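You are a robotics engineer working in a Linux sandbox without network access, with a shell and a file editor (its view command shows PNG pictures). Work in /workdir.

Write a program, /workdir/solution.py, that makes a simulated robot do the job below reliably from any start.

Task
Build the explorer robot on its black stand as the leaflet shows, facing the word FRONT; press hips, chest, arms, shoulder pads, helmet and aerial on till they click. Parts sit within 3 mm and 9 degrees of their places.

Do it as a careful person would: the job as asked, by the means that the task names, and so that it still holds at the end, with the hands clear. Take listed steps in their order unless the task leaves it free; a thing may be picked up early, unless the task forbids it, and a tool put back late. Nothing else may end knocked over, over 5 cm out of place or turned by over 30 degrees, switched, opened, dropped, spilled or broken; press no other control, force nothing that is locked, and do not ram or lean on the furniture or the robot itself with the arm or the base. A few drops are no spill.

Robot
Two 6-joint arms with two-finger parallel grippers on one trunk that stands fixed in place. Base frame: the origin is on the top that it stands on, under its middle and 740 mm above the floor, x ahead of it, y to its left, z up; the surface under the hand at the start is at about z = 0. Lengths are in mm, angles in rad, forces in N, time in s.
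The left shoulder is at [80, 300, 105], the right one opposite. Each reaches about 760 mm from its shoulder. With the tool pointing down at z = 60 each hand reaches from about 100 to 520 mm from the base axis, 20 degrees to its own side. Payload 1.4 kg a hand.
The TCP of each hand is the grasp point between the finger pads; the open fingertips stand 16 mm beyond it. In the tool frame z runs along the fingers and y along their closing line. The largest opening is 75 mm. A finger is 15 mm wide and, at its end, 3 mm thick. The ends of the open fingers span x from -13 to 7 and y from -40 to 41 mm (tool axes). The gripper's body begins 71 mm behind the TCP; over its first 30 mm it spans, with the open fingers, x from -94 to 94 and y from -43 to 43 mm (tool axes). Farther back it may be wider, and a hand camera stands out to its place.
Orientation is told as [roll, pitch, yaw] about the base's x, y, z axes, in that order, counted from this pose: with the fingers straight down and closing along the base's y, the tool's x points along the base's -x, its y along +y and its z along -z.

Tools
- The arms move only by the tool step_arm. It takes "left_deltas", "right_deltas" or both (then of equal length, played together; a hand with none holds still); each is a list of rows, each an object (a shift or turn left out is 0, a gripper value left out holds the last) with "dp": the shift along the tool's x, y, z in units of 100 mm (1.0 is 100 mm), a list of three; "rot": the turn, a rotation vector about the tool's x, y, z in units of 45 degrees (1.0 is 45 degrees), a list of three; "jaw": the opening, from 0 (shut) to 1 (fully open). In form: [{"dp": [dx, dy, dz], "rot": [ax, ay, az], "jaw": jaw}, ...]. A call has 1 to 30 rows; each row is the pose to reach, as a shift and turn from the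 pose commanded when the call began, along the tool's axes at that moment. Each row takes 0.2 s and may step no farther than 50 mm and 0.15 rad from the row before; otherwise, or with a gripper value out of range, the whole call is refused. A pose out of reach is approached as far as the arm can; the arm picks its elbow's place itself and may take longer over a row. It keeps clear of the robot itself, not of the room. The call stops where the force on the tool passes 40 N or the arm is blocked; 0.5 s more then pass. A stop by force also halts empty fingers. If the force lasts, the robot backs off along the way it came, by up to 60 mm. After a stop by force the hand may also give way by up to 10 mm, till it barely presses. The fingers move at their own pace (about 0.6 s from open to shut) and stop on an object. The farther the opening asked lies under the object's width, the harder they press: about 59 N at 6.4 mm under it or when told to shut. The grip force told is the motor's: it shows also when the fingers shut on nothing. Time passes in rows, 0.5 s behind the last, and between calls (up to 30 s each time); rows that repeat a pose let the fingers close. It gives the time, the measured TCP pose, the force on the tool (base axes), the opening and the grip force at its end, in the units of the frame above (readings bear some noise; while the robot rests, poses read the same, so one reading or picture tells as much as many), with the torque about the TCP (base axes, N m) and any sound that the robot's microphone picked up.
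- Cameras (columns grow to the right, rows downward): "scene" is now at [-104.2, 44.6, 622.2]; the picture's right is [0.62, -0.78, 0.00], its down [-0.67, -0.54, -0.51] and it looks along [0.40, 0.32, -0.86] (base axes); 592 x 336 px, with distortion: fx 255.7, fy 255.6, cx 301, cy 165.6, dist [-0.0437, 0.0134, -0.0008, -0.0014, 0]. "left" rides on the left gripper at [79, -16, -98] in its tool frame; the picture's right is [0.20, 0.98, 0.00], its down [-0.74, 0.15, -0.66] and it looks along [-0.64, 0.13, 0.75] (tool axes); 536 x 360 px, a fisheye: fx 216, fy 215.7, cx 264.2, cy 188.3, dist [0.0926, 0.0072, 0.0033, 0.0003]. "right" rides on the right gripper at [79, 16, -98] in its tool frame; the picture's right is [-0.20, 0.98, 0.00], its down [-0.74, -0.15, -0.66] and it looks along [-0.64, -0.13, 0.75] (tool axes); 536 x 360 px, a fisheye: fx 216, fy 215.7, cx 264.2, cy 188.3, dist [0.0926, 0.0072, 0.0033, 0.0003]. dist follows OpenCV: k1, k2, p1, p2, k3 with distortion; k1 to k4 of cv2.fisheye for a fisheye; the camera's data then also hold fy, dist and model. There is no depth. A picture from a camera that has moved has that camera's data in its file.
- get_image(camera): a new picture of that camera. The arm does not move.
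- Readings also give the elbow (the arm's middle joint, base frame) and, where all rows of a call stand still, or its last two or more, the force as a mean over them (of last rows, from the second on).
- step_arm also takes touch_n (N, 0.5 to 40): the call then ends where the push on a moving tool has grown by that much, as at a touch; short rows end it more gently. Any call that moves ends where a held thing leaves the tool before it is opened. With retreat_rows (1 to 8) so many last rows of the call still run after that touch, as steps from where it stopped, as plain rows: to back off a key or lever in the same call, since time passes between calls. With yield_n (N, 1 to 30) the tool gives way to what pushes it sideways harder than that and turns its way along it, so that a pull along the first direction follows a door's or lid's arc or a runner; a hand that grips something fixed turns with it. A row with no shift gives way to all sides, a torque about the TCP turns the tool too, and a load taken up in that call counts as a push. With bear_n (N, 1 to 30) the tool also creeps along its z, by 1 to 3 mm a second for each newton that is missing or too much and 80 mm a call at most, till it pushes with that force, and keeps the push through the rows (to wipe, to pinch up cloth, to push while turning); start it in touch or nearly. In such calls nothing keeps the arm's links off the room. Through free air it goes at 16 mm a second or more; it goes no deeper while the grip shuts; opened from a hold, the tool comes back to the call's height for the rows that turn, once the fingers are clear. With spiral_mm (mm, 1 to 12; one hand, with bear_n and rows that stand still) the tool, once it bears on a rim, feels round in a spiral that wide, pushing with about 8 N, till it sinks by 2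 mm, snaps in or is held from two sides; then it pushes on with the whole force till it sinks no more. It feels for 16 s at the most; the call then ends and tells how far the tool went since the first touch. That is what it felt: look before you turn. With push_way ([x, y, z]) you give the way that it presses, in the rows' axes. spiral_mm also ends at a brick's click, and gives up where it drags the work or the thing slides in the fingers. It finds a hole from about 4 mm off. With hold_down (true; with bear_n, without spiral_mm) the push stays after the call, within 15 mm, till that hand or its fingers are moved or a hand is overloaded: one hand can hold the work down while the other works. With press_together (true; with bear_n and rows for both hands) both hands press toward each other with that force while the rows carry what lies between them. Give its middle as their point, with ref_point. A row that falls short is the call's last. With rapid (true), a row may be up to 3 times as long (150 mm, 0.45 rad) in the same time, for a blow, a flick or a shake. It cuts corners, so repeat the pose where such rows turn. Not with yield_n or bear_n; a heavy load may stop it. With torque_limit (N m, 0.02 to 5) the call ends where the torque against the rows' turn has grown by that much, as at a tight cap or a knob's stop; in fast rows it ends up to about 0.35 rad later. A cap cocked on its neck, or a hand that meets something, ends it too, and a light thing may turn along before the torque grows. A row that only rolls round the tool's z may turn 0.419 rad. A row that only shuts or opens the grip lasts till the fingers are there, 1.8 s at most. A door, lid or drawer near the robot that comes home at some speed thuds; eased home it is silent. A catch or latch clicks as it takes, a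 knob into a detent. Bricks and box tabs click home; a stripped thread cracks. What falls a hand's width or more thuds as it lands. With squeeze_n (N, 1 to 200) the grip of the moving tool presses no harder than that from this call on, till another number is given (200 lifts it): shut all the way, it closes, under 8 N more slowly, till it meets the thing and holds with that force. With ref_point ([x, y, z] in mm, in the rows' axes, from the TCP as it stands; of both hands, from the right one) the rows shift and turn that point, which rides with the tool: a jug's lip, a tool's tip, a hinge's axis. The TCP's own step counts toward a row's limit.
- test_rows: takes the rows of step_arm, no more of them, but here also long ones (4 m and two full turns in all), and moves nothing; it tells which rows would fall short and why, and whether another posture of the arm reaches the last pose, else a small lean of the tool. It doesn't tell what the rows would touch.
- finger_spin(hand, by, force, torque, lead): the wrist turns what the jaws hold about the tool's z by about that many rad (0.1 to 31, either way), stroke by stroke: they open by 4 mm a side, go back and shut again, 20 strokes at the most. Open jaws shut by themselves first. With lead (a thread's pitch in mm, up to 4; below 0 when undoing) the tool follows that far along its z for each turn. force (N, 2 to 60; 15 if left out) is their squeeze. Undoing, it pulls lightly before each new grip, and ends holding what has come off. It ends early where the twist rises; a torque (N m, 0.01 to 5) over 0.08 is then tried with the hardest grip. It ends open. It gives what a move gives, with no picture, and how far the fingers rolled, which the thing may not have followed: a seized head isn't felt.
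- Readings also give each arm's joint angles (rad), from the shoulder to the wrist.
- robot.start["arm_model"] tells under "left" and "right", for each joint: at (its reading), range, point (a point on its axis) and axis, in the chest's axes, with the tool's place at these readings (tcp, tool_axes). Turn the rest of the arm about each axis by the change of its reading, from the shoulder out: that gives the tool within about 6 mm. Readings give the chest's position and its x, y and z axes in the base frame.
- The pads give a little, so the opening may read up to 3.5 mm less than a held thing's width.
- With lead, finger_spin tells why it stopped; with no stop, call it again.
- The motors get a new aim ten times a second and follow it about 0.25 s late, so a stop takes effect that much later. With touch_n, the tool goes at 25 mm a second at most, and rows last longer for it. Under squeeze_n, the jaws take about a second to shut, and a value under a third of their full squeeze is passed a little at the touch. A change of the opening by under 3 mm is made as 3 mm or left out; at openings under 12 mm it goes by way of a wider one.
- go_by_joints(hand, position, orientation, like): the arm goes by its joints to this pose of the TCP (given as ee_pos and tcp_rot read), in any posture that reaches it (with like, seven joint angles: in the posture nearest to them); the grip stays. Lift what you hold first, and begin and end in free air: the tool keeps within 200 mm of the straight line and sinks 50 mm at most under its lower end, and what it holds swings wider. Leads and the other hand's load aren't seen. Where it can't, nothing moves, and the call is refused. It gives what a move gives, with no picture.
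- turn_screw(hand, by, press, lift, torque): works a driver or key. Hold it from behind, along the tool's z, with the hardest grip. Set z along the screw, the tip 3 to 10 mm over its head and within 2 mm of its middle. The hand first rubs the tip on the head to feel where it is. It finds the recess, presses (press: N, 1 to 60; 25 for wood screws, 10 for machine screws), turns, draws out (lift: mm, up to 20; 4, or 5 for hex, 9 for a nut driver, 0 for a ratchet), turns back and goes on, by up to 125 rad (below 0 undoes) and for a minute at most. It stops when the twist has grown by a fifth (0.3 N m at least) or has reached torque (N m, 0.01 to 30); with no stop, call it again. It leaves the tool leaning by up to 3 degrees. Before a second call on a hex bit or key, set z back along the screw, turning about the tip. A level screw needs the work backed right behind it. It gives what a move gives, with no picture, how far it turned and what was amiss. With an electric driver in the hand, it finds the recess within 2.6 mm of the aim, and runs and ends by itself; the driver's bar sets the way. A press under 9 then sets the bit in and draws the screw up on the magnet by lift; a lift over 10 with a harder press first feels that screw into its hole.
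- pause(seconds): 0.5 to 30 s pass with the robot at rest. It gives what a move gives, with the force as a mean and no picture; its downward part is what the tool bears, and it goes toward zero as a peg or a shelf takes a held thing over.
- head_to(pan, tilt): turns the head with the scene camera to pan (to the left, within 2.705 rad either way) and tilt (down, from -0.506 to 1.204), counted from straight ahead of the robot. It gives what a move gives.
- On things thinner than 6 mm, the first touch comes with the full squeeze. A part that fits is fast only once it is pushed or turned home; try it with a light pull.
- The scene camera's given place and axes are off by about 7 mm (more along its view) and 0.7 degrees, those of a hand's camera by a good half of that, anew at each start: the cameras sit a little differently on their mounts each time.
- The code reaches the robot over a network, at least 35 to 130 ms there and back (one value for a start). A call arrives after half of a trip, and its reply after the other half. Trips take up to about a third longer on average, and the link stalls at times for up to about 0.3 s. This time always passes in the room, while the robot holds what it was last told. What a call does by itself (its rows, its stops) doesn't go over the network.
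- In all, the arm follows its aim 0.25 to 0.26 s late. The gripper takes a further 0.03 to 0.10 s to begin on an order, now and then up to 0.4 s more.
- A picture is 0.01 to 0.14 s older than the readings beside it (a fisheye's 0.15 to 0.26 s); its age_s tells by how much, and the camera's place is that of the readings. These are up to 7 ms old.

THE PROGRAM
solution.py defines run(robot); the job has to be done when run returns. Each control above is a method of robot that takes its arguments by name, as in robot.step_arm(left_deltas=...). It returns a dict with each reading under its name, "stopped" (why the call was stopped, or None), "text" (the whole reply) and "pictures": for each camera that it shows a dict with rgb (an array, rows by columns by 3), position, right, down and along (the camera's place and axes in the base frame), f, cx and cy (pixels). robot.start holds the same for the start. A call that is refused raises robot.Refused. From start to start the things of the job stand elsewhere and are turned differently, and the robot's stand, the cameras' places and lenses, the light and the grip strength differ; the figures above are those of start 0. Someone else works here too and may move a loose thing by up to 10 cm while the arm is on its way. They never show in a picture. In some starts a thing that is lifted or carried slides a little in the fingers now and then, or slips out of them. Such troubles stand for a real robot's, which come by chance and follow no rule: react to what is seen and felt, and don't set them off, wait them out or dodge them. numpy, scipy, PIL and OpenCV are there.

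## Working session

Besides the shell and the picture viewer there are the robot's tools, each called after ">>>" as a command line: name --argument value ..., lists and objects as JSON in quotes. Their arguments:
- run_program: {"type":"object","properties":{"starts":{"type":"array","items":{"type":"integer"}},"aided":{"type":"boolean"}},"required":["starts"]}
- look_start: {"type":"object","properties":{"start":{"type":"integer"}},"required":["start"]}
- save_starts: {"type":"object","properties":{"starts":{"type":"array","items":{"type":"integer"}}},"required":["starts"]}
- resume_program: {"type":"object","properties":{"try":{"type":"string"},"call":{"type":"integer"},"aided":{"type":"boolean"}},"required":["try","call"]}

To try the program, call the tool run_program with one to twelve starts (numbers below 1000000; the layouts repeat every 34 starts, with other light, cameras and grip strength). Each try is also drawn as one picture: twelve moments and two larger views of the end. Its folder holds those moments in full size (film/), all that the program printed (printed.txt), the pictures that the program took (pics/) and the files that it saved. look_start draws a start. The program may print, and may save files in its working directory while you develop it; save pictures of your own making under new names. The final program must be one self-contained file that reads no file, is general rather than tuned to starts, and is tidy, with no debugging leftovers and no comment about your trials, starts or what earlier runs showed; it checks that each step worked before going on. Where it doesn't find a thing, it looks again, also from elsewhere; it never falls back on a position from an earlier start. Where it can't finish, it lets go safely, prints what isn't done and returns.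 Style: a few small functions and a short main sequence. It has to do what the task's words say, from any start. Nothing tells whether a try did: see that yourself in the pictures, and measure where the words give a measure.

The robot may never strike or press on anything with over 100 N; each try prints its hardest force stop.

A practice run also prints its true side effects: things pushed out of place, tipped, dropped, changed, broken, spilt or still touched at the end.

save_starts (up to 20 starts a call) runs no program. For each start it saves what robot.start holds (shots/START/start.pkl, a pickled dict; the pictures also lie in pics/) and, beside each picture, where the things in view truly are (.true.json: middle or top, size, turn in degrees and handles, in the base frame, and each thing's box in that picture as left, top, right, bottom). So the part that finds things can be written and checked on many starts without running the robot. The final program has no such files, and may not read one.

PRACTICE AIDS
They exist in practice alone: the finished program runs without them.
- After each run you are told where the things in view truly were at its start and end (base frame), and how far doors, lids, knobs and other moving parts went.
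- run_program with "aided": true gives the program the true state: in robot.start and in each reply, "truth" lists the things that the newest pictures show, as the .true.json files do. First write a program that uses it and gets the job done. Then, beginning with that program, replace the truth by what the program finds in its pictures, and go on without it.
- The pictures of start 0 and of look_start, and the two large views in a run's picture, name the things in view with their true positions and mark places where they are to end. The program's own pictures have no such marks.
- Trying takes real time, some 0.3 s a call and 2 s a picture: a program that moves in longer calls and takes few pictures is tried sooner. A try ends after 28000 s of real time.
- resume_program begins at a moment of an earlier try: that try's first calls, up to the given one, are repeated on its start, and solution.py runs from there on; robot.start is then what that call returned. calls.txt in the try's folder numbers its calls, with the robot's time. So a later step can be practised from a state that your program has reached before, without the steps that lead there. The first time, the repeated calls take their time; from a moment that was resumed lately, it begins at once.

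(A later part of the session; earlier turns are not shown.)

>>> run_program --starts '[0]' --aided true

```text
start 0: the program ran to its end; ended at 31 s after 46 calls; force stops 0; side effects: none; picture: runs/004_start0/film.png
truly, at the start (base frame, mm): purple boot middle [432.0, 398.0, 8.0], turned -150.0 degrees; white shin middle [371.0, 360.0, 22.0], turned -132.0 degrees; grey thigh middle [486.0, 357.0, 18.0], turned 178.0 degrees; purple boot middle [256.0, 282.0, 8.0], turned -158.0 degrees; white shin middle [322.0, 179.0, 22.0], turned -136.0 degrees; grey thigh middle [411.0, 103.0, 18.0], turned -113.0 degrees; black waist middle [532.0, 445.0, 8.0], turned -150.0 degrees; blue air tank middle [335.0, 97.0, 23.0], turned -137.0 degrees; blue air tank middle [266.0, 46.0, 23.0], turned -163.0 degrees; grey backpack middle [200.0, 112.0, 11.0], turned -136.0 degrees; flag middle [236.0, -78.0, 47.0], turned -135.0 degrees; yellow lantern middle [202.0, -21.0, 33.0], turned -135.0 degrees; white hip block middle [426.0, 515.0, 25.0], turned -114.0 degrees; purple chest middle [637.0, 381.0, 29.0], turned -147.0 degrees; white arm middle [512.0, 569.0, 38.0], turned -129.0 degrees; white arm middle [96.0, 132.0, 38.0], turned -163.0 degrees
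truly, at the end (base frame, mm): purple boot middle [256.0, 282.0, 8.0], turned -158.0 degrees; white shin middle [322.0, 179.0, 22.0], turned -136.0 degrees; grey thigh middle [411.0, 103.0, 18.0], turned -113.0 degrees; blue air tank middle [335.0, 97.0, 23.0], turned -137.0 degrees; blue air tank middle [266.0, 46.0, 23.0], turned -163.0 degrees; grey backpack middle [200.0, 112.0, 11.0], turned -136.0 degrees; flag middle [236.0, -78.0, 47.0], turned -135.0 degrees; yellow lantern middle [202.0, -21.0, 33.0], turned -135.0 degrees; purple chest middle [637.0, 381.0, 29.0], turned -147.0 degrees; white arm middle [512.0, 569.0, 38.0], turned -129.0 degrees; white arm middle [96.0, 132.0, 38.0], turned -163.0 degrees; orange shoulder pad middle [173.0, 228.0, 8.0], turned -147.0 degrees; orange shoulder pad middle [234.0, 172.0, 8.0], turned -117.0 degrees; leaflet middle [608.0, 62.0, 133.0], turned -133.0 degrees; figure stand middle [429.0, 250.0, 62.0], turned -135.0 degrees
8 251.9 227. ] [-0.011  0.035 -0.028] None [] 0.52
go [724.5 167.3 264.2] -> [587.8 210.4 265.4] [-0.131 -0.024 -0.072] None [] 0.39
go [724.5 167.3 264.2] -> [583.1 210.4 248. ] [-0.102  0.028 -0.097] None [] 0.21
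go [669.1 102.9 264.2] -> [585.8 207.9 235.7] [-0.088  0.049 -0.106] None [] 0.22
go [669.1 102.9 264.2] -> [586.7 206.4 236.7] [-0.089  0.044 -0.102] None [] 0.3
go [613.7  38.5 264.2] -> [585.9 194.2 238.2] [-0.075  0.037 -0.084] None [] 0.23
go [613.7  38.5 264.2] -> [585.3 181.3 238.7] [-0.064  0.031 -0.071] None [] 0.25
go [558.3 -25.9 264.2] -> [573.9 131.1 243.2] [-0.038  0.025 -0.049] None [] 0.27
go [558.3 -25.9 264.2] -> [573.4 115.4 245.7] [-0.042  0.013 -0.04 ] None [] 0.23
go [502.9 -90.3 264.2] -> [549.3  54.8 246.2] [-0.023  0.023 -0.019] None [] 0.29
go [502.9 -90.3 264.2] -> [545.1  42.4 251.1] [-0.034  0.009 -0.02 ] None [] 0.32
go [469.3 -61.2 184.7] -> [482.5 -64.3 210.6] [-0.033 -0.076  0.016] None [] 0.38
go [469.3 -61.2 184.7] -> [476.5 -63.9 199.4] [-0.021 -0.058 -0.001] None [] 0.26
go [524.7   3.2 184.7] -> [510.    7.9 160.7] [ 0.008  0.074 -0.03 ] None [] 0.33
go [524.7   3.2 184.7] -> [519.8   2.6 182.6] [0.015 0.018 0.001] None [] 0.21
go [580.1  67.6 184.7] -> [588.1  67.9 187.7] [-0.019 -0.019  0.002] None [] 0.32
go [580.1  67.6 184.7] -> [581.1  66.9 184.2] [0.008 0.002 0.002] None [] 0.32
go [635.5 132.  184.7] -> [614.3 110.9 173.9] [ 0.014  0.03  -0.009] None [] 0.32
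go [635.5 132.  184.7] -> [614.8 111.9 175. ] [ 0.017  0.027 -0.004] None [] 0.19
go [690.9 196.4 184.7] -> [616.2 112.4 184.5] [0.011 0.004 0.01 ] None [] 0.18
go [690.9 196.4 184.7] -> [614.8 115.3 171.7] [ 0.023  0.033 -0.005] None [] 0.16
go [662.9 220.7 118.4] -> [663.3 215.9 131.7] [-0.029 -0.016  0.005] None [] 0.38
go [662.9 220.7 118.4] -> [661.9 215.5 122.8] [ 0.006 -0.014  0.012] None [] 0.3
go [607.5 156.3 118.4] -> [600.3 158.   95.1] [ 0.064  0.052 -0.013] None [] 0.36
go [607.5 156.3 118.4] -> [611.6 158.5 128.1] [-0.02  -0.022  0.007] None [] 0.22
go [552.1  91.9 118.4] -> [553.8  86.8 115. ] [ 0.001 -0.     0.01 ] None [] 0.31
go [552.1  91.9 118.4] -> [554.5  90.2 113.6] [-0.008  0.004  0.001] None [] 0.23
go [496.7  27.5 118.4] -> [494.3  28.9 121.6] [ 0.01   0.007 -0.   ] None [] 0.27
go [496.7  27.5 118.4] -> [497.9  28.3 122.8] [-0.01  -0.005 -0.002] None [] 0.29
go [441.3 -36.9 118.4] -> [444.5 -36.8 115.8] [-0.001  0.001  0.012] None [] 0.34
go [441.3 -36.9 118.4] -> [443.  -36.  116.4] [-0.008 -0.    -0.01 ] None [] 0.22
```

```bash
cd /workdir; cat > mont.py <<'E'
import cv2, numpy as np, glob, sys
def mont(ims,cols,out='v/a.png'):
    h=max(i.shape[0] for i in ims); w=max(i.shape[1] for i in ims)
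    ims=[np.pad(i,((0,h-i.shape[0]),(0,w-i.shape[1]),(0,0))) for i in ims]
    while len(ims)%cols: ims.append(ims[0]*0)
    cv2.imwrite(out,np.vstack([np.hstack(ims[i:i+cols]) for i in range(0,len(ims),cols)]))
def up(im,k): return cv2.resize(im,None,fx=k,fy=k,interpolation=cv2.INTER_CUBIC)
E
python3 -c "
from mont import *
fs=sorted(glob.glob('runs/004_start0/pics/*left.png'))[1:]
ims=[up(cv2.imread(f)[::-1,::-1][160:360,100:420],2.5) for f in fs]
mont([ims[i] for i in (0,3,5,6,7,8)],2,'v/a.png')
mont([ims[i] for i in (9,10,11,12,13,14)],2,'v/b.png')
"
```

```text
(no output)
```

View /workdir/v/a.png

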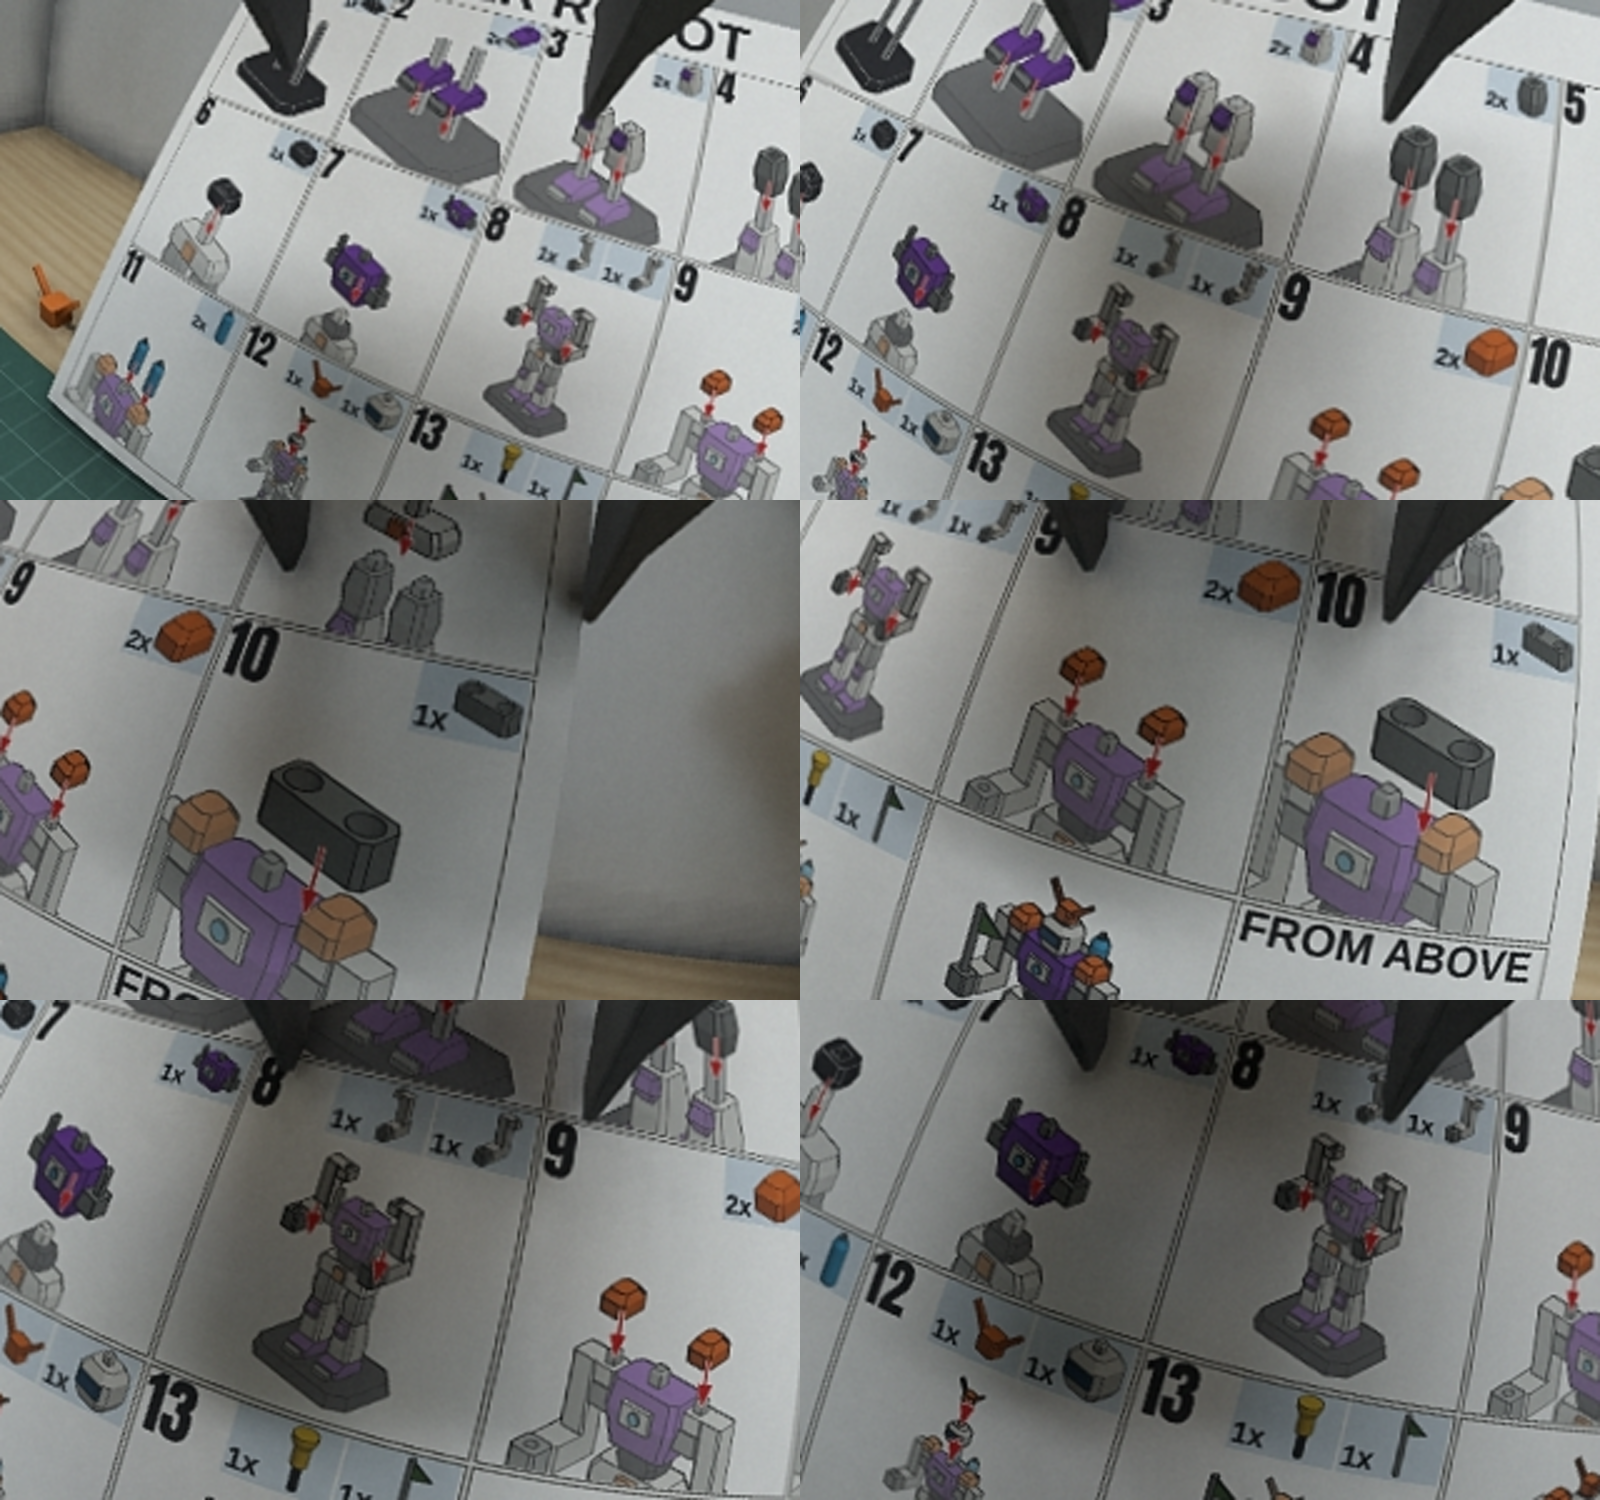

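View /workdir/v/b.png

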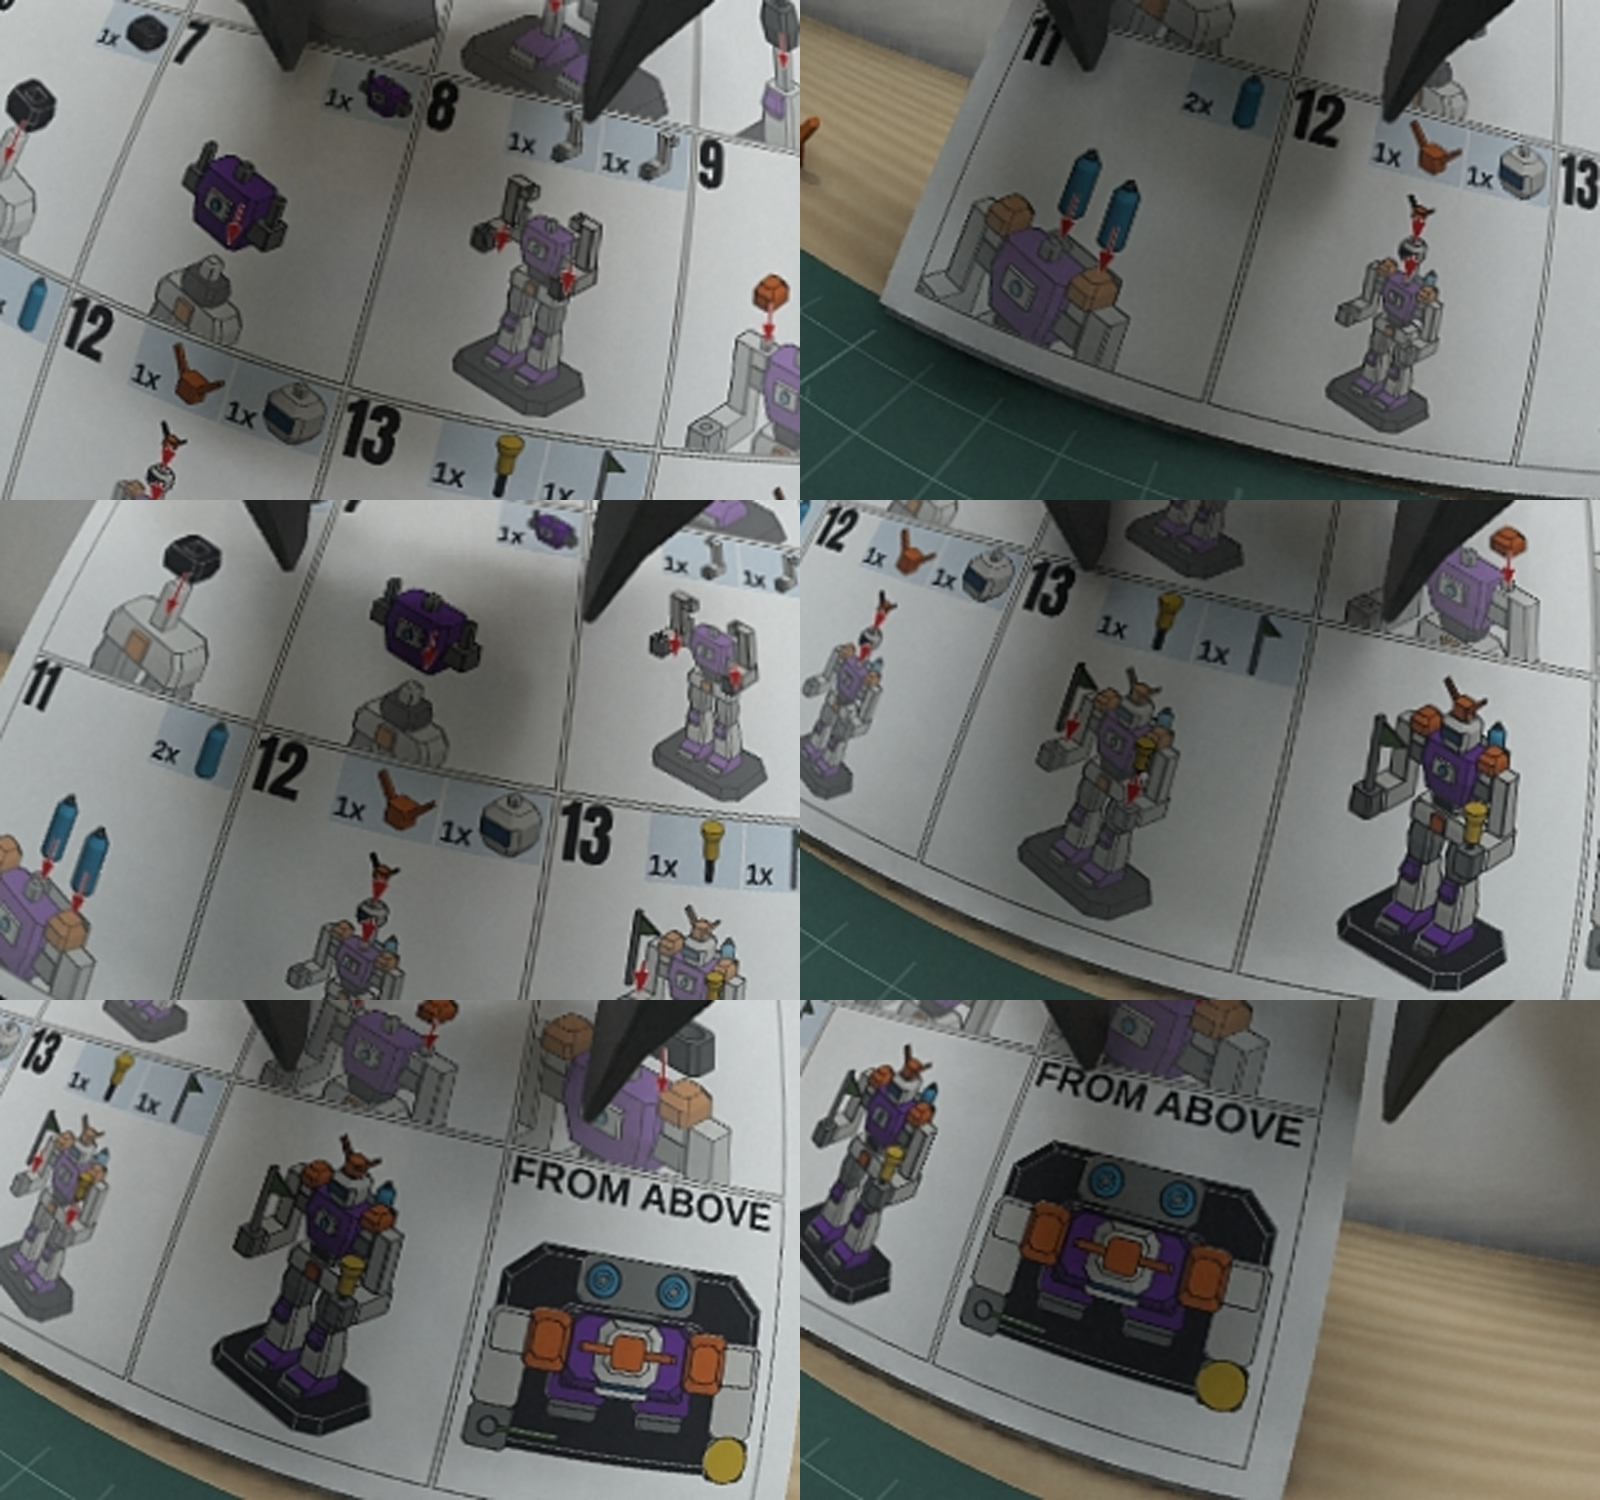

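```bash
cd /workdir
cat > kin0.py <<'E'
import numpy as np, pickle
from scipy.spatial.transform import Rotation as Rot
for s in (0,1,2):
  d=pickle.load(open(f'shots/{s}/start.pkl','rb'))
  for hand in ('left','right'):
    m=d['arm_model'][hand]
    pts=np.array(m['point']); ax=np.array(m['axis']); q=np.array(m['at'])
    tcp=np.array(m['tcp']); T=np.array(m['tool_axes']).T
    # undo joints from the wrist inward
    pts=pts.copy(); ax=ax.copy()
    q0=np.array([0,0,0,np.pi/2,np.pi/2,np.pi/2,0])
    for j in range(6,-1,-1):
        if j==2: continue
        R=Rot.from_rotvec(ax[j]/np.linalg.norm(ax[j])*(q0[j]-q[j])).as_matrix()
        for k in range(j+1,7): pts[k]=pts[j]+R@(pts[k]-pts[j]); ax[k]=R@ax[k]
        tcp=pts[j]+R@(tcp-pts[j]); T=R@T
    print(hand,np.round(pts,1).tolist(),np.round(ax,3).tolist(),tcp.round(1),T.round(3).tolist())
E
python3 kin0.py
```

```text
left [[60.0, 300.0, -40.9], [80.0, 300.0, -0.0], [80.0, 300.0, -0.0], [80.0, 300.0, 264.0], [325.0, 300.0, 324.0], [364.5, 300.0, 250.0], [325.0, 300.0, 214.8]] [[0.0, 0.0, -1.0], [-0.0, 1.0, 0.0], [0.0, 0.0, 0.0], [-0.0, 1.0, -0.0], [-0.0, 1.0, -0.0], [1.0, -0.0, -0.0], [0.0, -0.0, 1.0]] [281.  300.   83.8] [[-1.0, 0.0, -0.0], [0.0, 1.0, 0.0], [0.0, -0.0, -1.0]]
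right [[60.0, -300.0, -40.9], [80.0, -300.0, -0.0], [80.0, -300.0, -0.0], [80.0, -300.0, 264.0], [325.0, -299.9, 324.0], [364.5, -300.0, 250.0], [325.0, -300.0, 214.7]] [[0.0, 0.0, 1.0], [-0.0, 1.0, 0.0], [0.0, 0.0, 0.0], [-0.0, 1.0, -0.0], [-0.0, 1.0, -0.0], [-1.0, -0.0, -0.0], [0.0, 0.0, -1.0]] [ 281.  -300.    83.7] [[-1.0, -0.0, 0.0], [-0.0, 1.0, 0.0], [-0.0, 0.0, -1.0]]
left [[60.0, 300.0, -40.9], [80.0, 299.9, 0.0], [80.0, 299.9, 0.0], [80.0, 300.0, 264.0], [325.0, 300.0, 324.0], [364.5, 300.0, 250.0], [325.0, 300.0, 214.7]] [[0.0, 0.0, -1.0], [0.0, 1.0, 0.0], [0.0, 0.0, 0.0], [0.0, 1.0, 0.0], [0.0, 1.0, -0.0], [1.0, -0.0, -0.0], [0.0, 0.0, 1.0]] [281.  300.   83.7] [[-1.0, 0.0, -0.0], [0.0, 1.0, -0.0], [-0.0, -0.0, -1.0]]
right [[60.0, -300.0, -40.9], [80.0, -300.0, -0.0], [80.0, -300.0, -0.0], [80.0, -300.0, 264.0], [325.0, -300.0, 324.0], [364.5, -300.0, 250.0], [325.0, -300.0, 214.7]] [[0.0, 0.0, 1.0], [-0.0, 1.0, 0.0], [0.0, 0.0, 0.0], [-0.0, 1.0, -0.0], [-0.0, 1.0, 0.0], [-1.0, -0.0, 0.0], [-0.0, 0.0, -1.0]] [ 281.  -300.    83.7] [[-1.0, -0.0, -0.0], [-0.0, 1.0, 0.0], [0.0, -0.0, -1.0]]
left [[60.0, 300.0, -40.9], [80.0, 299.9, 0.0], [80.0, 299.9, 0.0], [80.0, 300.0, 264.0], [325.0, 299.9, 324.0], [364.5, 300.0, 250.1], [325.0, 300.0, 214.8]] [[0.0, 0.0, -1.0], [0.0, 1.0, 0.0], [0.0, 0.0, 0.0], [0.0, 1.0, -0.0], [0.0, 1.0, -0.0], [1.0, -0.0, -0.0], [-0.0, -0.0, 1.0]] [281.  300.   83.7] [[-1.0, 0.0, 0.0], [0.0, 1.0, 0.0], [-0.0, -0.0, -1.0]]
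right [[60.0, -300.0, -40.9], [80.0, -300.0, 0.0], [80.0, -300.0, 0.0], [80.0, -300.0, 264.0], [325.1, -300.0, 324.0], [364.5, -300.0, 250.1], [325.0, -300.0, 214.8]] [[0.0, 0.0, 1.0], [0.0, 1.0, 0.0], [0.0, 0.0, 0.0], [0.0, 1.0, -0.0], [0.0, 1.0, -0.0], [-1.0, 0.0, -0.0], [0.0, -0.0, -1.0]] [ 281.  -300.    83.7] [[-1.0, 0.0, 0.0], [-0.0, 1.0, -0.0], [-0.0, -0.0, -1.0]]
```

```bash
cd /workdir; cat > kin.py <<'E'
import numpy as np
from scipy.spatial.transform import Rotation as Rot
DOWN = np.diag([-1.0, 1.0, -1.0])
SIDE = {"left": 1.0, "right": -1.0}
LIMITS = np.array([[-2.583, 3.019], [-1.536, 2.059], [0.035, 3.054], [-1.536, 1.536], [0.035, 3.107], [-2.059, 2.059]])
def rx(a):
    c, s = np.cos(a), np.sin(a)
    return np.array([[1, 0, 0], [0, c, -s], [0, s, c]])
def ry(a):
    c, s = np.cos(a), np.sin(a)
    return np.array([[c, 0, s], [0, 1, 0], [-s, 0, c]])
def rz(a):
    c, s = np.cos(a), np.sin(a)
    return np.array([[c, -s, 0], [s, c, 0], [0, 0, 1]])
def pose(R=np.eye(3), p=(0, 0, 0)):
    T = np.eye(4); T[:3, :3] = R; T[:3, 3] = p
    return T
def inv(T):
    return pose(T[:3, :3].T, -T[:3, :3].T @ T[:3, 3])
def rotvec(R): return Rot.from_matrix(R[:3,:3]).as_rotvec()
def chain(q, hand='left'):
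    s = SIDE[hand]
    base = np.array([60.0, 300 * s, 105]); A = rz(-s * q[0])
    sh = base + A @ [20, 0, 0]
    el = sh + A @ ry(q[1]) @ [0, 0, 264]
    wr = el + A @ ry(q[1] + q[2] - np.pi / 2) @ [245, 0, 60]
    B = A @ ry(q[1] + q[2] + q[3] - np.pi)
    w2 = wr + B @ [0, 0, -74]
    C = B @ rx(s * (q[4] - np.pi / 2)) @ rz(s * q[5])
    T = pose(C @ DOWN, w2 + C @ [-44, 0, -166.25])
    pts = np.array([base, sh, el, wr, w2, w2])
    axes = np.array([[0, 0, -s], A[:, 1], A[:, 1], A[:, 1], s * B[:, 0], s * C[:, 2]])
    return T, pts, axes
def fk(q, hand='left'): return chain(q, hand)[0]
def jac(q, hand='left'):
    T, pts, axes = chain(q, hand)
    return np.vstack([np.cross(axes, T[:3, 3] - pts).T, axes.T])
def ik(T, hand='left'):
    s = SIDE[hand]
    C = T[:3, :3] @ DOWN
    w2 = T[:3, 3] - C @ [-44, 0, -166.25] - [60.0, 300 * s, 105]
    yaw = np.arctan2(w2[1], w2[0])
    M = rz(-yaw) @ C
    phi = np.arctan2(M[0, 2], M[2, 2]); e = np.arcsin(np.clip(-M[1, 2], -1, 1)); f = np.arctan2(M[1, 0], M[1, 1])
    wr = rz(-yaw) @ w2 - ry(phi) @ [0, 0, -74] - [20, 0, 0]
    d = np.hypot(wr[0], wr[2]); L = np.hypot(245, 60)
    c = (d * d - 264 ** 2 - L * L) / (2 * 264 * L)
    if abs(c) > 1: return None
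    bend = np.arccos(c)
    q2 = np.arctan2(wr[0], wr[2]) - np.arctan2(L * np.sin(bend), 264 + L * np.cos(bend))
    q3 = bend + np.arctan2(60, 245)
    return np.array([-s * yaw, q2, q3, phi + np.pi - q2 - q3, s * e + np.pi / 2, s * f])
def margin(q):
    return -1 if q is None else min((q - LIMITS[:, 0]).min(), (LIMITS[:, 1] - q).min())
def tool(yaw, pitch, roll=0):
    return rz(np.radians(yaw)) @ ry(-np.radians(pitch)) @ rx(np.radians(roll)) @ DOWN
def readpose(r, hand='left'):
    return pose(Rot.from_euler('xyz', r[hand + '_tcp_rot']).as_matrix() @ DOWN, r[hand + '_ee_pos'])
def readq(r, hand='left'):
    return np.delete(r[hand + '_joint angles'], 2)
E
python3 -c "
from kin import *
import pickle
np.set_printoptions(precision=3,suppress=True,linewidth=200)
for s in (0,1):
  d=pickle.load(open(f'shots/{s}/start.pkl','rb'))
  for h in ('left','right'):
    q=readq(d,h); T=readpose(d,h); print(fk(q,h)[:3,3]-T[:3,3], ik(T,h)-q)
print('pitch range by radius (radial yaw), z=15 / z=60')
for r in range(100,760,40):
    print(r,[[ (min(p),max(p)) if p else None for p in [[p for p in range(-90,91,2) if margin(ik(pose(tool(y,p),[60+r,300,z])))>0.02]]][0] for y,z in ((0,15),(0,60),(0,150),(45,15),(90,15))])
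print('stand')
for z in range(20,320,30):
    print(z,[[ (min(p),max(p)) if p else None for p in [[p for p in range(-90,91,2) if margin(ik(pose(tool(y,p),[429,250,z])))>0.02]]][0] for y in (-45,45,-8,-135)])
"

```

```text
[ 0.015  0.012 -0.043] [ 0.    -0.002  0.002 -0.002  0.001 -0.001]
[-0.369  0.106 -0.014] [-0.001  0.    -0.    -0.001 -0.001 -0.   ]
[-0.483 -0.16   0.229] [ 0.     0.001 -0.001 -0.001 -0.001 -0.001]
[-0.357 -0.417 -0.179] [ 0.001  0.002 -0.003  0.001  0.     0.   ]
pitch range by radius (radial yaw), z=15 / z=60
100 [(-74, 38), (-54, 44), (4, 50), (-82, 48), (-90, 28)]
140 [(-60, 46), (-46, 52), (-4, 64), (-70, 60), (-90, 34)]
180 [(-50, 52), (-38, 60), (-6, 72), (-60, 72), (-86, 38)]
220 [(-42, 54), (-32, 66), (-6, 82), (-52, 84), (-80, 42)]
260 [(-34, 58), (-26, 68), (-4, 88), (-44, 86), (-76, 46)]
300 [(-28, 66), (-20, 72), (-2, 90), (-38, 86), (-72, 48)]
340 [(-22, 78), (-14, 82), (2, 90), (-30, 86), (-70, 52)]
380 [(-14, 80), (-8, 86), (6, 90), (-22, 86), (-66, 54)]
420 [(-8, 82), (-2, 88), (10, 90), (-14, 88), (-60, 56)]
460 [(0, 84), (4, 90), (16, 90), (-4, 90), (-50, 52)]
500 [(8, 88), (12, 90), (22, 90), (8, 90), (-22, 30)]
540 [(18, 90), (22, 90), (32, 90), (20, 90), None]
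580 [(26, 90), (30, 90), (40, 90), (34, 90), None]
620 [(36, 90), (38, 90), (48, 90), (46, 90), None]
660 [(46, 90), (48, 90), (56, 90), (60, 90), None]
700 [(56, 90), (58, 90), (66, 90), (76, 90), None]
740 [(68, 90), (70, 90), (78, 90), None, None]
stand
20 [(-20, 84), (-26, 88), (-16, 80), (-68, -14)]
50 [(-16, 88), (-20, 90), (-12, 84), (-68, -14)]
80 [(-10, 90), (-14, 90), (-8, 88), (-68, -14)]
110 [(-4, 90), (-8, 90), (-2, 90), (-68, -14)]
140 [(2, 90), (2, 90), (2, 90), (-68, -14)]
170 [(8, 90), (10, 90), (8, 90), (-68, -14)]
200 [(16, 90), (20, 90), (14, 90), (-68, -14)]
230 [(24, 90), (30, 90), (20, 90), (-68, -20)]
260 [(30, 90), (38, 90), (24, 90), (-68, -30)]
290 [(38, 90), (48, 90), (30, 90), (-68, -40)]
```

```bash
cd /workdir; cat > dev.py <<'E'
import time, pickle, sys
sys.path.insert(0,'/workdir')
from kin import *
np.set_printoptions(precision=3,suppress=True,linewidth=200)
class A:
    def __init__(s,robot,hand='left',sync=True):
        s.r=robot; s.h=hand; s.last=robot.start; s.log=[]; s.jaw=None
        s.cmd=readpose(s.last,hand)
        if sync: s.sync()
    def sync(s,T=None):
        T=s.pose() if T is None else T
        s.last=s.r.go_by_joints(hand=s.h,position=list(T[:3,3]),orientation=list(Rot.from_matrix(T[:3,:3]@DOWN).as_euler('xyz')))
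        s.cmd=T.copy()
    def pose(s): return readpose(s.last,s.h)
    def q(s): return readq(s.last,s.h)
    def rows(s,Ts,jaw=None):
        out=[]
        for T in Ts:
            D=inv(s.cmd)@T
            r={'dp':[float(v) for v in D[:3,3]/100],'rot':[float(v) for v in rotvec(D)/(np.pi/4)]}
            if jaw is not None: r['jaw']=jaw
            out.append(r)
        return out
    def play(s,Ts,jaw=None,**kw):
        for i in range(0,len(Ts),30):
            part=Ts[i:i+30]
            s.last=s.r.step_arm(**{s.h+'_deltas':s.rows(part,jaw)},**kw)
            s.cmd=part[-1].copy()
            s.log.append(('move',s.cmd.copy(),{k:v for k,v in s.last.items() if k not in('pictures',)}))
            if s.last['stopped'] or 'reach' in s.last['text']: print('!!',s.last['stopped'],[l for l in s.last['text'].split('\n') if 'reach' in l])
        return s.last
    def line(s,T,step=40,ang=0.13):
        D=inv(s.cmd)@T; w=rotvec(D)
        n=int(max(1,np.ceil(np.linalg.norm(D[:3,3])/step),np.ceil(np.linalg.norm(w)/ang)))
        return [s.cmd@pose(Rot.from_rotvec(w*k/n).as_matrix(),D[:3,3]*k/n) for k in range(1,n+1)]
    def go(s,T,jaw=None,step=40,**kw): return s.play(s.line(T,step),jaw,**kw)
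    def goq(s,q,jaw=None,**kw):
        q0=ik(s.cmd,s.h); n=1
        while True:
            Ts=[fk(q0+(q-q0)*k/n,s.h) for k in range(n+1)]
            if all(np.linalg.norm(a[:3,3]-b[:3,3])<45 and np.linalg.norm(rotvec(inv(a)@b))<0.14 for a,b in zip(Ts,Ts[1:])): break
            n+=1
        return s.play(Ts[1:],jaw,**kw)
    def shot(s,cam=None,tag=''):
        cam=cam or s.h
        r=s.r.get_image(camera=cam)
        s.log.append(('pic',tag,cam,r['pictures'][cam],s.cmd.copy(),{k:v for k,v in s.last.items() if k!='pictures'},r.get('truth')))
        return r
    def save(s,name='log.pkl'): pickle.dump(s.log,open(name,'wb'))
E
cat > solution.py <<'E'
import sys; sys.path.insert(0,'/workdir')
from dev import *
def run(robot):
    a=A(robot)
    print(a.last['text'])
    q0=ik(pose(tool(-20,35),[420,270,220]))
    a.goq(q0)
    print(q0, a.q()-q0)
    for j in range(6):
        amp=[0.004,0.004,0.004,0.012,0.012,0.02][j]
        out=[]
        for k in list(range(1,9))+list(range(7,-9,-1))+list(range(-7,1)):
            q=q0.copy(); q[j]+=k*amp
            a.play([fk(q)])
            out.append(int(round(1000*(a.q()[j]-q0[j]))))
        print(j,amp,out, a.q()-q0)
    t=a.last['t']; print(t)
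    print(robot.test_rows(left_deltas=[{'dp':[0,0,-9]}])['text'])
    print(robot.pause(seconds=5)['text'])
    a.save()
E
```

```text
(no output)
```

>>> run_program --starts '[0]'

```text
start 0: the program ran to its end; ended at 155 s after 196 calls; force stops 0; side effects: none; picture: runs/005_start0/film.png
truly, at the start (base frame, mm): purple boot middle [432.0, 398.0, 8.0], turned -150.0 degrees; white shin middle [371.0, 360.0, 22.0], turned -132.0 degrees; grey thigh middle [486.0, 357.0, 18.0], turned 178.0 degrees; purple boot middle [256.0, 282.0, 8.0], turned -158.0 degrees; white shin middle [322.0, 179.0, 22.0], turned -136.0 degrees; grey thigh middle [411.0, 103.0, 18.0], turned -113.0 degrees; black waist middle [532.0, 445.0, 8.0], turned -150.0 degrees; blue air tank middle [335.0, 97.0, 23.0], turned -137.0 degrees; blue air tank middle [266.0, 46.0, 23.0], turned -163.0 degrees; grey backpack middle [200.0, 112.0, 11.0], turned -136.0 degrees; flag middle [236.0, -78.0, 47.0], turned -135.0 degrees; yellow lantern middle [202.0, -21.0, 33.0], turned -135.0 degrees; white hip block middle [426.0, 515.0, 25.0], turned -114.0 degrees; purple chest middle [637.0, 381.0, 29.0], turned -147.0 degrees; white arm middle [512.0, 569.0, 38.0], turned -129.0 degrees; white arm middle [96.0, 132.0, 38.0], turned -163.0 degrees
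truly, at the end (base frame, mm): purple boot middle [432.0, 398.0, 8.0], turned -150.0 degrees; white shin middle [371.0, 360.0, 22.0], turned -132.0 degrees; grey thigh middle [486.0, 357.0, 18.0], turned 178.0 degrees; purple boot middle [256.0, 282.0, 8.0], turned -158.0 degrees; white shin middle [322.0, 179.0, 22.0], turned -136.0 degrees; grey thigh middle [411.0, 103.0, 18.0], turned -113.0 degrees; black waist middle [532.0, 445.0, 8.0], turned -150.0 degrees; blue air tank middle [335.0, 97.0, 23.0], turned -137.0 degrees; blue air tank middle [266.0, 46.0, 23.0], turned -163.0 degrees; grey backpack middle [200.0, 112.0, 11.0], turned -136.0 degrees; flag middle [236.0, -78.0, 47.0], turned -135.0 degrees; yellow lantern middle [202.0, -21.0, 33.0], turned -135.0 degrees; white hip block middle [426.0, 515.0, 25.0], turned -114.0 degrees; purple chest middle [637.0, 381.0, 29.0], turned -147.0 degrees; white arm middle [512.0, 569.0, 38.0], turned -129.0 degrees; white arm middle [96.0, 132.0, 38.0], turned -163.0 degrees
 [-0.02, 0.02, 0.01]
right_width: 75.1
right_gripper_force: 0.1
right_joint angles: [0.206, 0.066, 0.0, 1.749, 1.328, 1.562, 0.19]
right_elbow: [97.0, -292.1, 368.1]
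chest position: [0.2, 0.2, 105.0]
chest axes: [[1.0, 0.0, 0.0], [0.0, 1.0, 0.0], [0.0, 0.0, 1.0]]
head pan, tilt: [0.675, 1.037]
[ 0.032  0.009  1.504  1.042  1.391 -0.263] [-0.006  0.01  -0.017  0.026  0.017  0.024]
0 0.004 [-1, 5, 6, 6, 12, 19, 22, 26, 26, 24, 22, 20, 17, 13, 10, 6, 3, 1, -4, -8, -13, -16, -20, -25, -23, -22, -20, -18, -15, -13, -6, -4] [-0.004  0.008 -0.003  0.007  0.007  0.005]
1 0.004 [8, 8, 8, 8, 10, 10, 14, 15, 15, 15, 15, 15, 15, 15, 14, 14, 14, 14, 12, 5, 5, -11, -11, -11, -11, -11, -11, -11, -11, -11, -11, -11] [-0.002 -0.011 -0.003  0.005  0.005  0.005]
2 0.004 [-1, -1, -1, 2, 6, 13, 13, 21, 20, 20, 20, 20, 20, 20, 20, 13, 7, 6, 4, -7, -7, -12, -17, -17, -19, -17, -17, -17, -17, -15, -15, -12] [-0.001 -0.006 -0.012  0.005  0.005  0.003]
3 0.012 [5, 10, 19, 28, 47, 54, 70, 82, 82, 82, 75, 68, 49, 38, 35, 17, 12, -5, -23, -24, -38, -54, -58, -75, -79, -77, -77, -68, -49, -38, -31, -23] [-0.001 -0.002 -0.007 -0.023  0.004  0.003]
4 0.012 [5, 12, 21, 35, 47, 63, 77, 91, 91, 89, 77, 65, 47, 35, 33, 16, -2, -9, -26, -33, -47, -52, -70, -77, -80, -80, -73, -58, -49, -33, -24, -10] [ 0.001  0.    -0.007 -0.005 -0.01   0.003]
5 0.02 [8, 26, 47, 66, 85, 108, 127, 148, 150, 139, 116, 94, 80, 57, 34, 19, -4, -25, -41, -65, -83, -105, -126, -144, -147, -131, -111, -91, -70, -51, -34, -13] [ 0.001  0.    -0.007 -0.004 -0.002 -0.013]
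149.3
left hand would fall short: row 1 (row 1: joint 4 at its end (1 is at the shoulder); short by 775.0 mm and 0.0 rad; no clear posture reaches the last pose from here)
t: 154.9
left_ee_pos: [421.9, 269.6, 222.0]
left_tcp_rot: [0.007, -0.62, -0.363]
left_wrist_force: [-0.1, 0.2, -0.3]
left_mean force: [-0.02, 0.07, 0.04]
left_ft_torque: [0.01, -0.02, -0.05]
left_width: 75.1
left_gripper_force: 0.2
left_joint angles: [0.033, 0.009, 0.0, 1.499, 1.038, 1.388, -0.272]
left_elbow: [83.0, 299.1, 369.0]
right_ee_pos: [298.7, -240.2, 127.4]
right_tcp_rot: [0.009, 0.004, 0.015]
right_wrist_force: [0.7, -0.6, -0.2]
right_mean force: [0.03, -0.11, 0.01]
right_ft_torque: [0.01, -0.01, 0.02]
right_width: 75.1
right_gripper_force: 0.2
right_joint angles: [0.206, 0.066, 0.0, 1.749, 1.33, 1.562, 0.192]
right_elbow: [97.0, -292.1, 368.1]
chest position: [0.2, 0.2, 105.0]
chest axes: [[1.0, 0.0, 0.0], [0.0, 1.0, 0.0], [0.0, 0.0, 1.0]]
head pan, tilt: [0.675, 1.037]
```

```bash
cd /workdir; cat > solution.py <<'E'
import sys; sys.path.insert(0,'/workdir')
from dev import *
CAM=np.array([79,-16,-98.])
def run(robot):
    a=A(robot)
    seen={}
    def note(tr):
        for t in tr['things'] if isinstance(tr,dict) else tr:
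            seen[(t['name'],tuple(t['centre']))]=t
    note(robot.start['truth'])
    def view(T):
        q=ik(T)
        if margin(q)<0.03: return False
        up=a.cmd.copy()
        for target in (a.cmd,T):
            pass
        def lifted(X):
            for dp in range(0,60,5):
                Y=X.copy(); Y[2,3]=max(Y[2,3],175); Y=Y@pose(ry(np.radians(dp)))
                if margin(ik(Y))>0.03: return ik(Y)
                Y=X.copy(); Y[2,3]=max(Y[2,3],175); Y=Y@pose(ry(-np.radians(dp)))
                if margin(ik(Y))>0.03: return ik(Y)
        q1,q2=lifted(a.cmd),lifted(T)
        if q1 is None or q2 is None: return False
        a.goq(q1); a.goq(q2); a.goq(q); a.play([a.cmd])
        note(a.shot()['truth']); return True
    for p in ([600,450,150],[640,330,160],[500,550,150],[300,100,150]): view(pose(tool(np.degrees(np.arctan2(p[1]-300,p[0]-60)),48),p))
    things=[t for t in seen.values() if t['name'] not in('leaflet',)]
    for t in things: print(t['name'],t['centre'],t['size'],t['yaw'],t['tilt'],t['foot_top_z'],[k for k in t if k not in('name','centre','size','yaw','tilt','foot_top_z','box')])
    for t in things:
        c=np.array(t['centre'],float)
        rad=np.degrees(np.arctan2(c[1]-300,c[0]-60))
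        for dy,ps,off in ((-75,(30,20,40,50),15),(-30,(48,55,62),12),(35,(48,55,62),12),(80,(30,20,40,50),15),(0,(5,15,30,45,55),25)):
            for p in ps:
                R=tool(rad+dy,p)
                ang=np.radians(p+39-off); d=np.array([np.sin(ang)*np.cos(np.radians(rad+dy)),np.sin(ang)*np.sin(np.radians(rad+dy)),-np.cos(ang)])
                ok=False
                for dist in range(110,260,10):
                    cam=c-d*dist; tcp=cam-R@CAM
                    pts=[tcp+R@[0,38,16],tcp+R@[0,-38,16],tcp,cam-[0,0,25],cam-[0,0,25]+R@[0,0,-60]]
                    good=True
                    for o in things:
                        for k in pts:
                            if np.hypot(*(k[:2]-o['centre'][:2]))<np.hypot(*o['size'][:2])/2+30 and k[2]<o['foot_top_z'][1]+22: good=False
                    for k in pts:
                        if k[2]<30 or (k-[662,269,3])@[-.66,.57,.48]<45: good=False
                    if good: ok=view(pose(R,tcp)); break
                if ok: a.log[-1]=a.log[-1][:1]+(t['name']+str(t['centre']),)+a.log[-1][2:]; break
    for t in seen.values():
        if t not in things: print(t['name'],t['centre'],t['size'],t['yaw'],t['tilt'],t['foot_top_z'])
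    a.save()
E
```

```text
(no output)
```

>>> run_program --starts '[1]' --aided true

```text
start 1: the program ran to its end; ended at 264 s after 241 calls; force stops 0; side effects: none; picture: runs/006_start1/film.png
truly, at the start (base frame, mm): purple boot middle [493.0, 374.0, 8.0], turned -153.0 degrees; white shin middle [378.0, 373.0, 22.0], turned -157.0 degrees; grey thigh middle [528.0, 310.0, 18.0], turned -156.0 degrees; purple boot middle [264.0, 307.0, 8.0], turned -110.0 degrees; white shin middle [314.0, 140.0, 22.0], turned -130.0 degrees; grey thigh middle [403.0, 85.0, 18.0], turned -124.0 degrees; black waist middle [561.0, 255.0, 8.0], turned -133.0 degrees; blue air tank middle [312.0, 203.0, 23.0], turned -142.0 degrees; blue air tank middle [247.0, 69.0, 23.0], turned -156.0 degrees; grey backpack middle [228.0, 126.0, 11.0], turned -124.0 degrees; flag middle [236.0, -78.0, 47.0], turned -135.0 degrees; yellow lantern middle [202.0, -21.0, 33.0], turned -135.0 degrees; white hip block middle [491.0, 487.0, 25.0], turned -133.0 degrees; purple chest middle [632.0, 365.0, 29.0], turned -156.0 degrees; white arm middle [590.0, 538.0, 38.0], turned -126.0 degrees; white arm middle [178.0, 243.0, 38.0], turned -131.0 degrees
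truly, at the end (base frame, mm): purple boot middle [493.0, 374.0, 8.0], turned -153.0 degrees; white shin middle [378.0, 373.0, 22.0], turned -157.0 degrees; grey thigh middle [528.0, 310.0, 18.0], turned -156.0 degrees; purple boot middle [264.0, 307.0, 8.0], turned -110.0 degrees; white shin middle [314.0, 140.0, 22.0], turned -130.0 degrees; grey thigh middle [403.0, 85.0, 18.0], turned -124.0 degrees; black waist middle [561.0, 255.0, 8.0], turned -133.0 degrees; blue air tank middle [312.0, 203.0, 23.0], turned -142.0 degrees; blue air tank middle [247.0, 69.0, 23.0], turned -156.0 degrees; grey backpack middle [228.0, 126.0, 11.0], turned -124.0 degrees; flag middle [236.0, -78.0, 47.0], turned -135.0 degrees; yellow lantern middle [202.0, -21.0, 33.0], turned -135.0 degrees; white hip block middle [491.0, 487.0, 25.0], turned -133.0 degrees; purple chest middle [632.0, 365.0, 29.0], turned -156.0 degrees; white arm middle [590.0, 538.0, 38.0], turned -126.0 degrees; white arm middle [178.0, 243.0, 38.0], turned -131.0 degrees
purple boot [493.0, 374.0, 8.0] [28.0, 52.0, 16.0] -153.0 0 [0.0, 16.0] []
white shin [378.0, 373.0, 22.0] [28.0, 37.0, 44.0] -157.0 0 [0.0, 44.0] []
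grey thigh [528.0, 310.0, 18.0] [26.0, 26.0, 36.0] -156.0 0 [0.0, 36.0] []
purple boot [264.0, 307.0, 8.0] [28.0, 52.0, 16.0] -110.0 0 [0.0, 16.0] []
white shin [314.0, 140.0, 22.0] [28.0, 37.0, 44.0] -130.0 0 [0.0, 44.0] []
grey thigh [403.0, 85.0, 18.0] [26.0, 26.0, 36.0] -124.0 0 [0.0, 36.0] []
black waist [561.0, 255.0, 8.0] [34.0, 26.0, 16.0] -133.0 0 [0.0, 16.0] []
blue air tank [312.0, 203.0, 23.0] [16.0, 16.0, 46.0] -142.0 0 [0.0, 46.0] []
blue air tank [247.0, 69.0, 23.0] [16.0, 16.0, 46.0] -156.0 0 [0.0, 46.0] []
grey backpack [228.0, 126.0, 11.0] [59.0, 24.0, 22.0] -124.0 0 [0.0, 22.0] []
flag [236.0, -78.0, 47.0] [36.0, 8.0, 88.0] -135.0 3 [2.0, 92.0] []
yellow lantern [202.0, -21.0, 33.0] [22.0, 22.0, 57.0] -135.0 0 [4.0, 61.0] []
white hip block [491.0, 487.0, 25.0] [68.0, 32.0, 50.0] -133.0 0 [0.0, 50.0] []
purple chest [632.0, 365.0, 29.0] [93.0, 65.0, 58.0] -156.0 0 [0.0, 58.0] []
white arm [590.0, 538.0, 38.0] [37.0, 65.0, 75.0] -126.0 0 [0.0, 75.0] []
white arm [178.0, 243.0, 38.0] [37.0, 65.0, 75.0] -131.0 0 [0.0, 75.0] []
!! None ["left hand out of reach, approached as far as the arm can: row 3 (row 3: the arm would meet the robot's body; short by 12.0 mm and 0.0 rad)"]
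!! None ['left hand out of reach, approached as far as the arm can: row 12 (row 12: joint 4 at its end (1 is at the shoulder); short by 6.0 mm and 0.035 rad)']
!! None ['left hand out of reach, approached as far as the arm can: row 7 (row 7: joint 4 at its end (1 is at the shoulder); short by 15.0 mm and 0.087 rad)']
```

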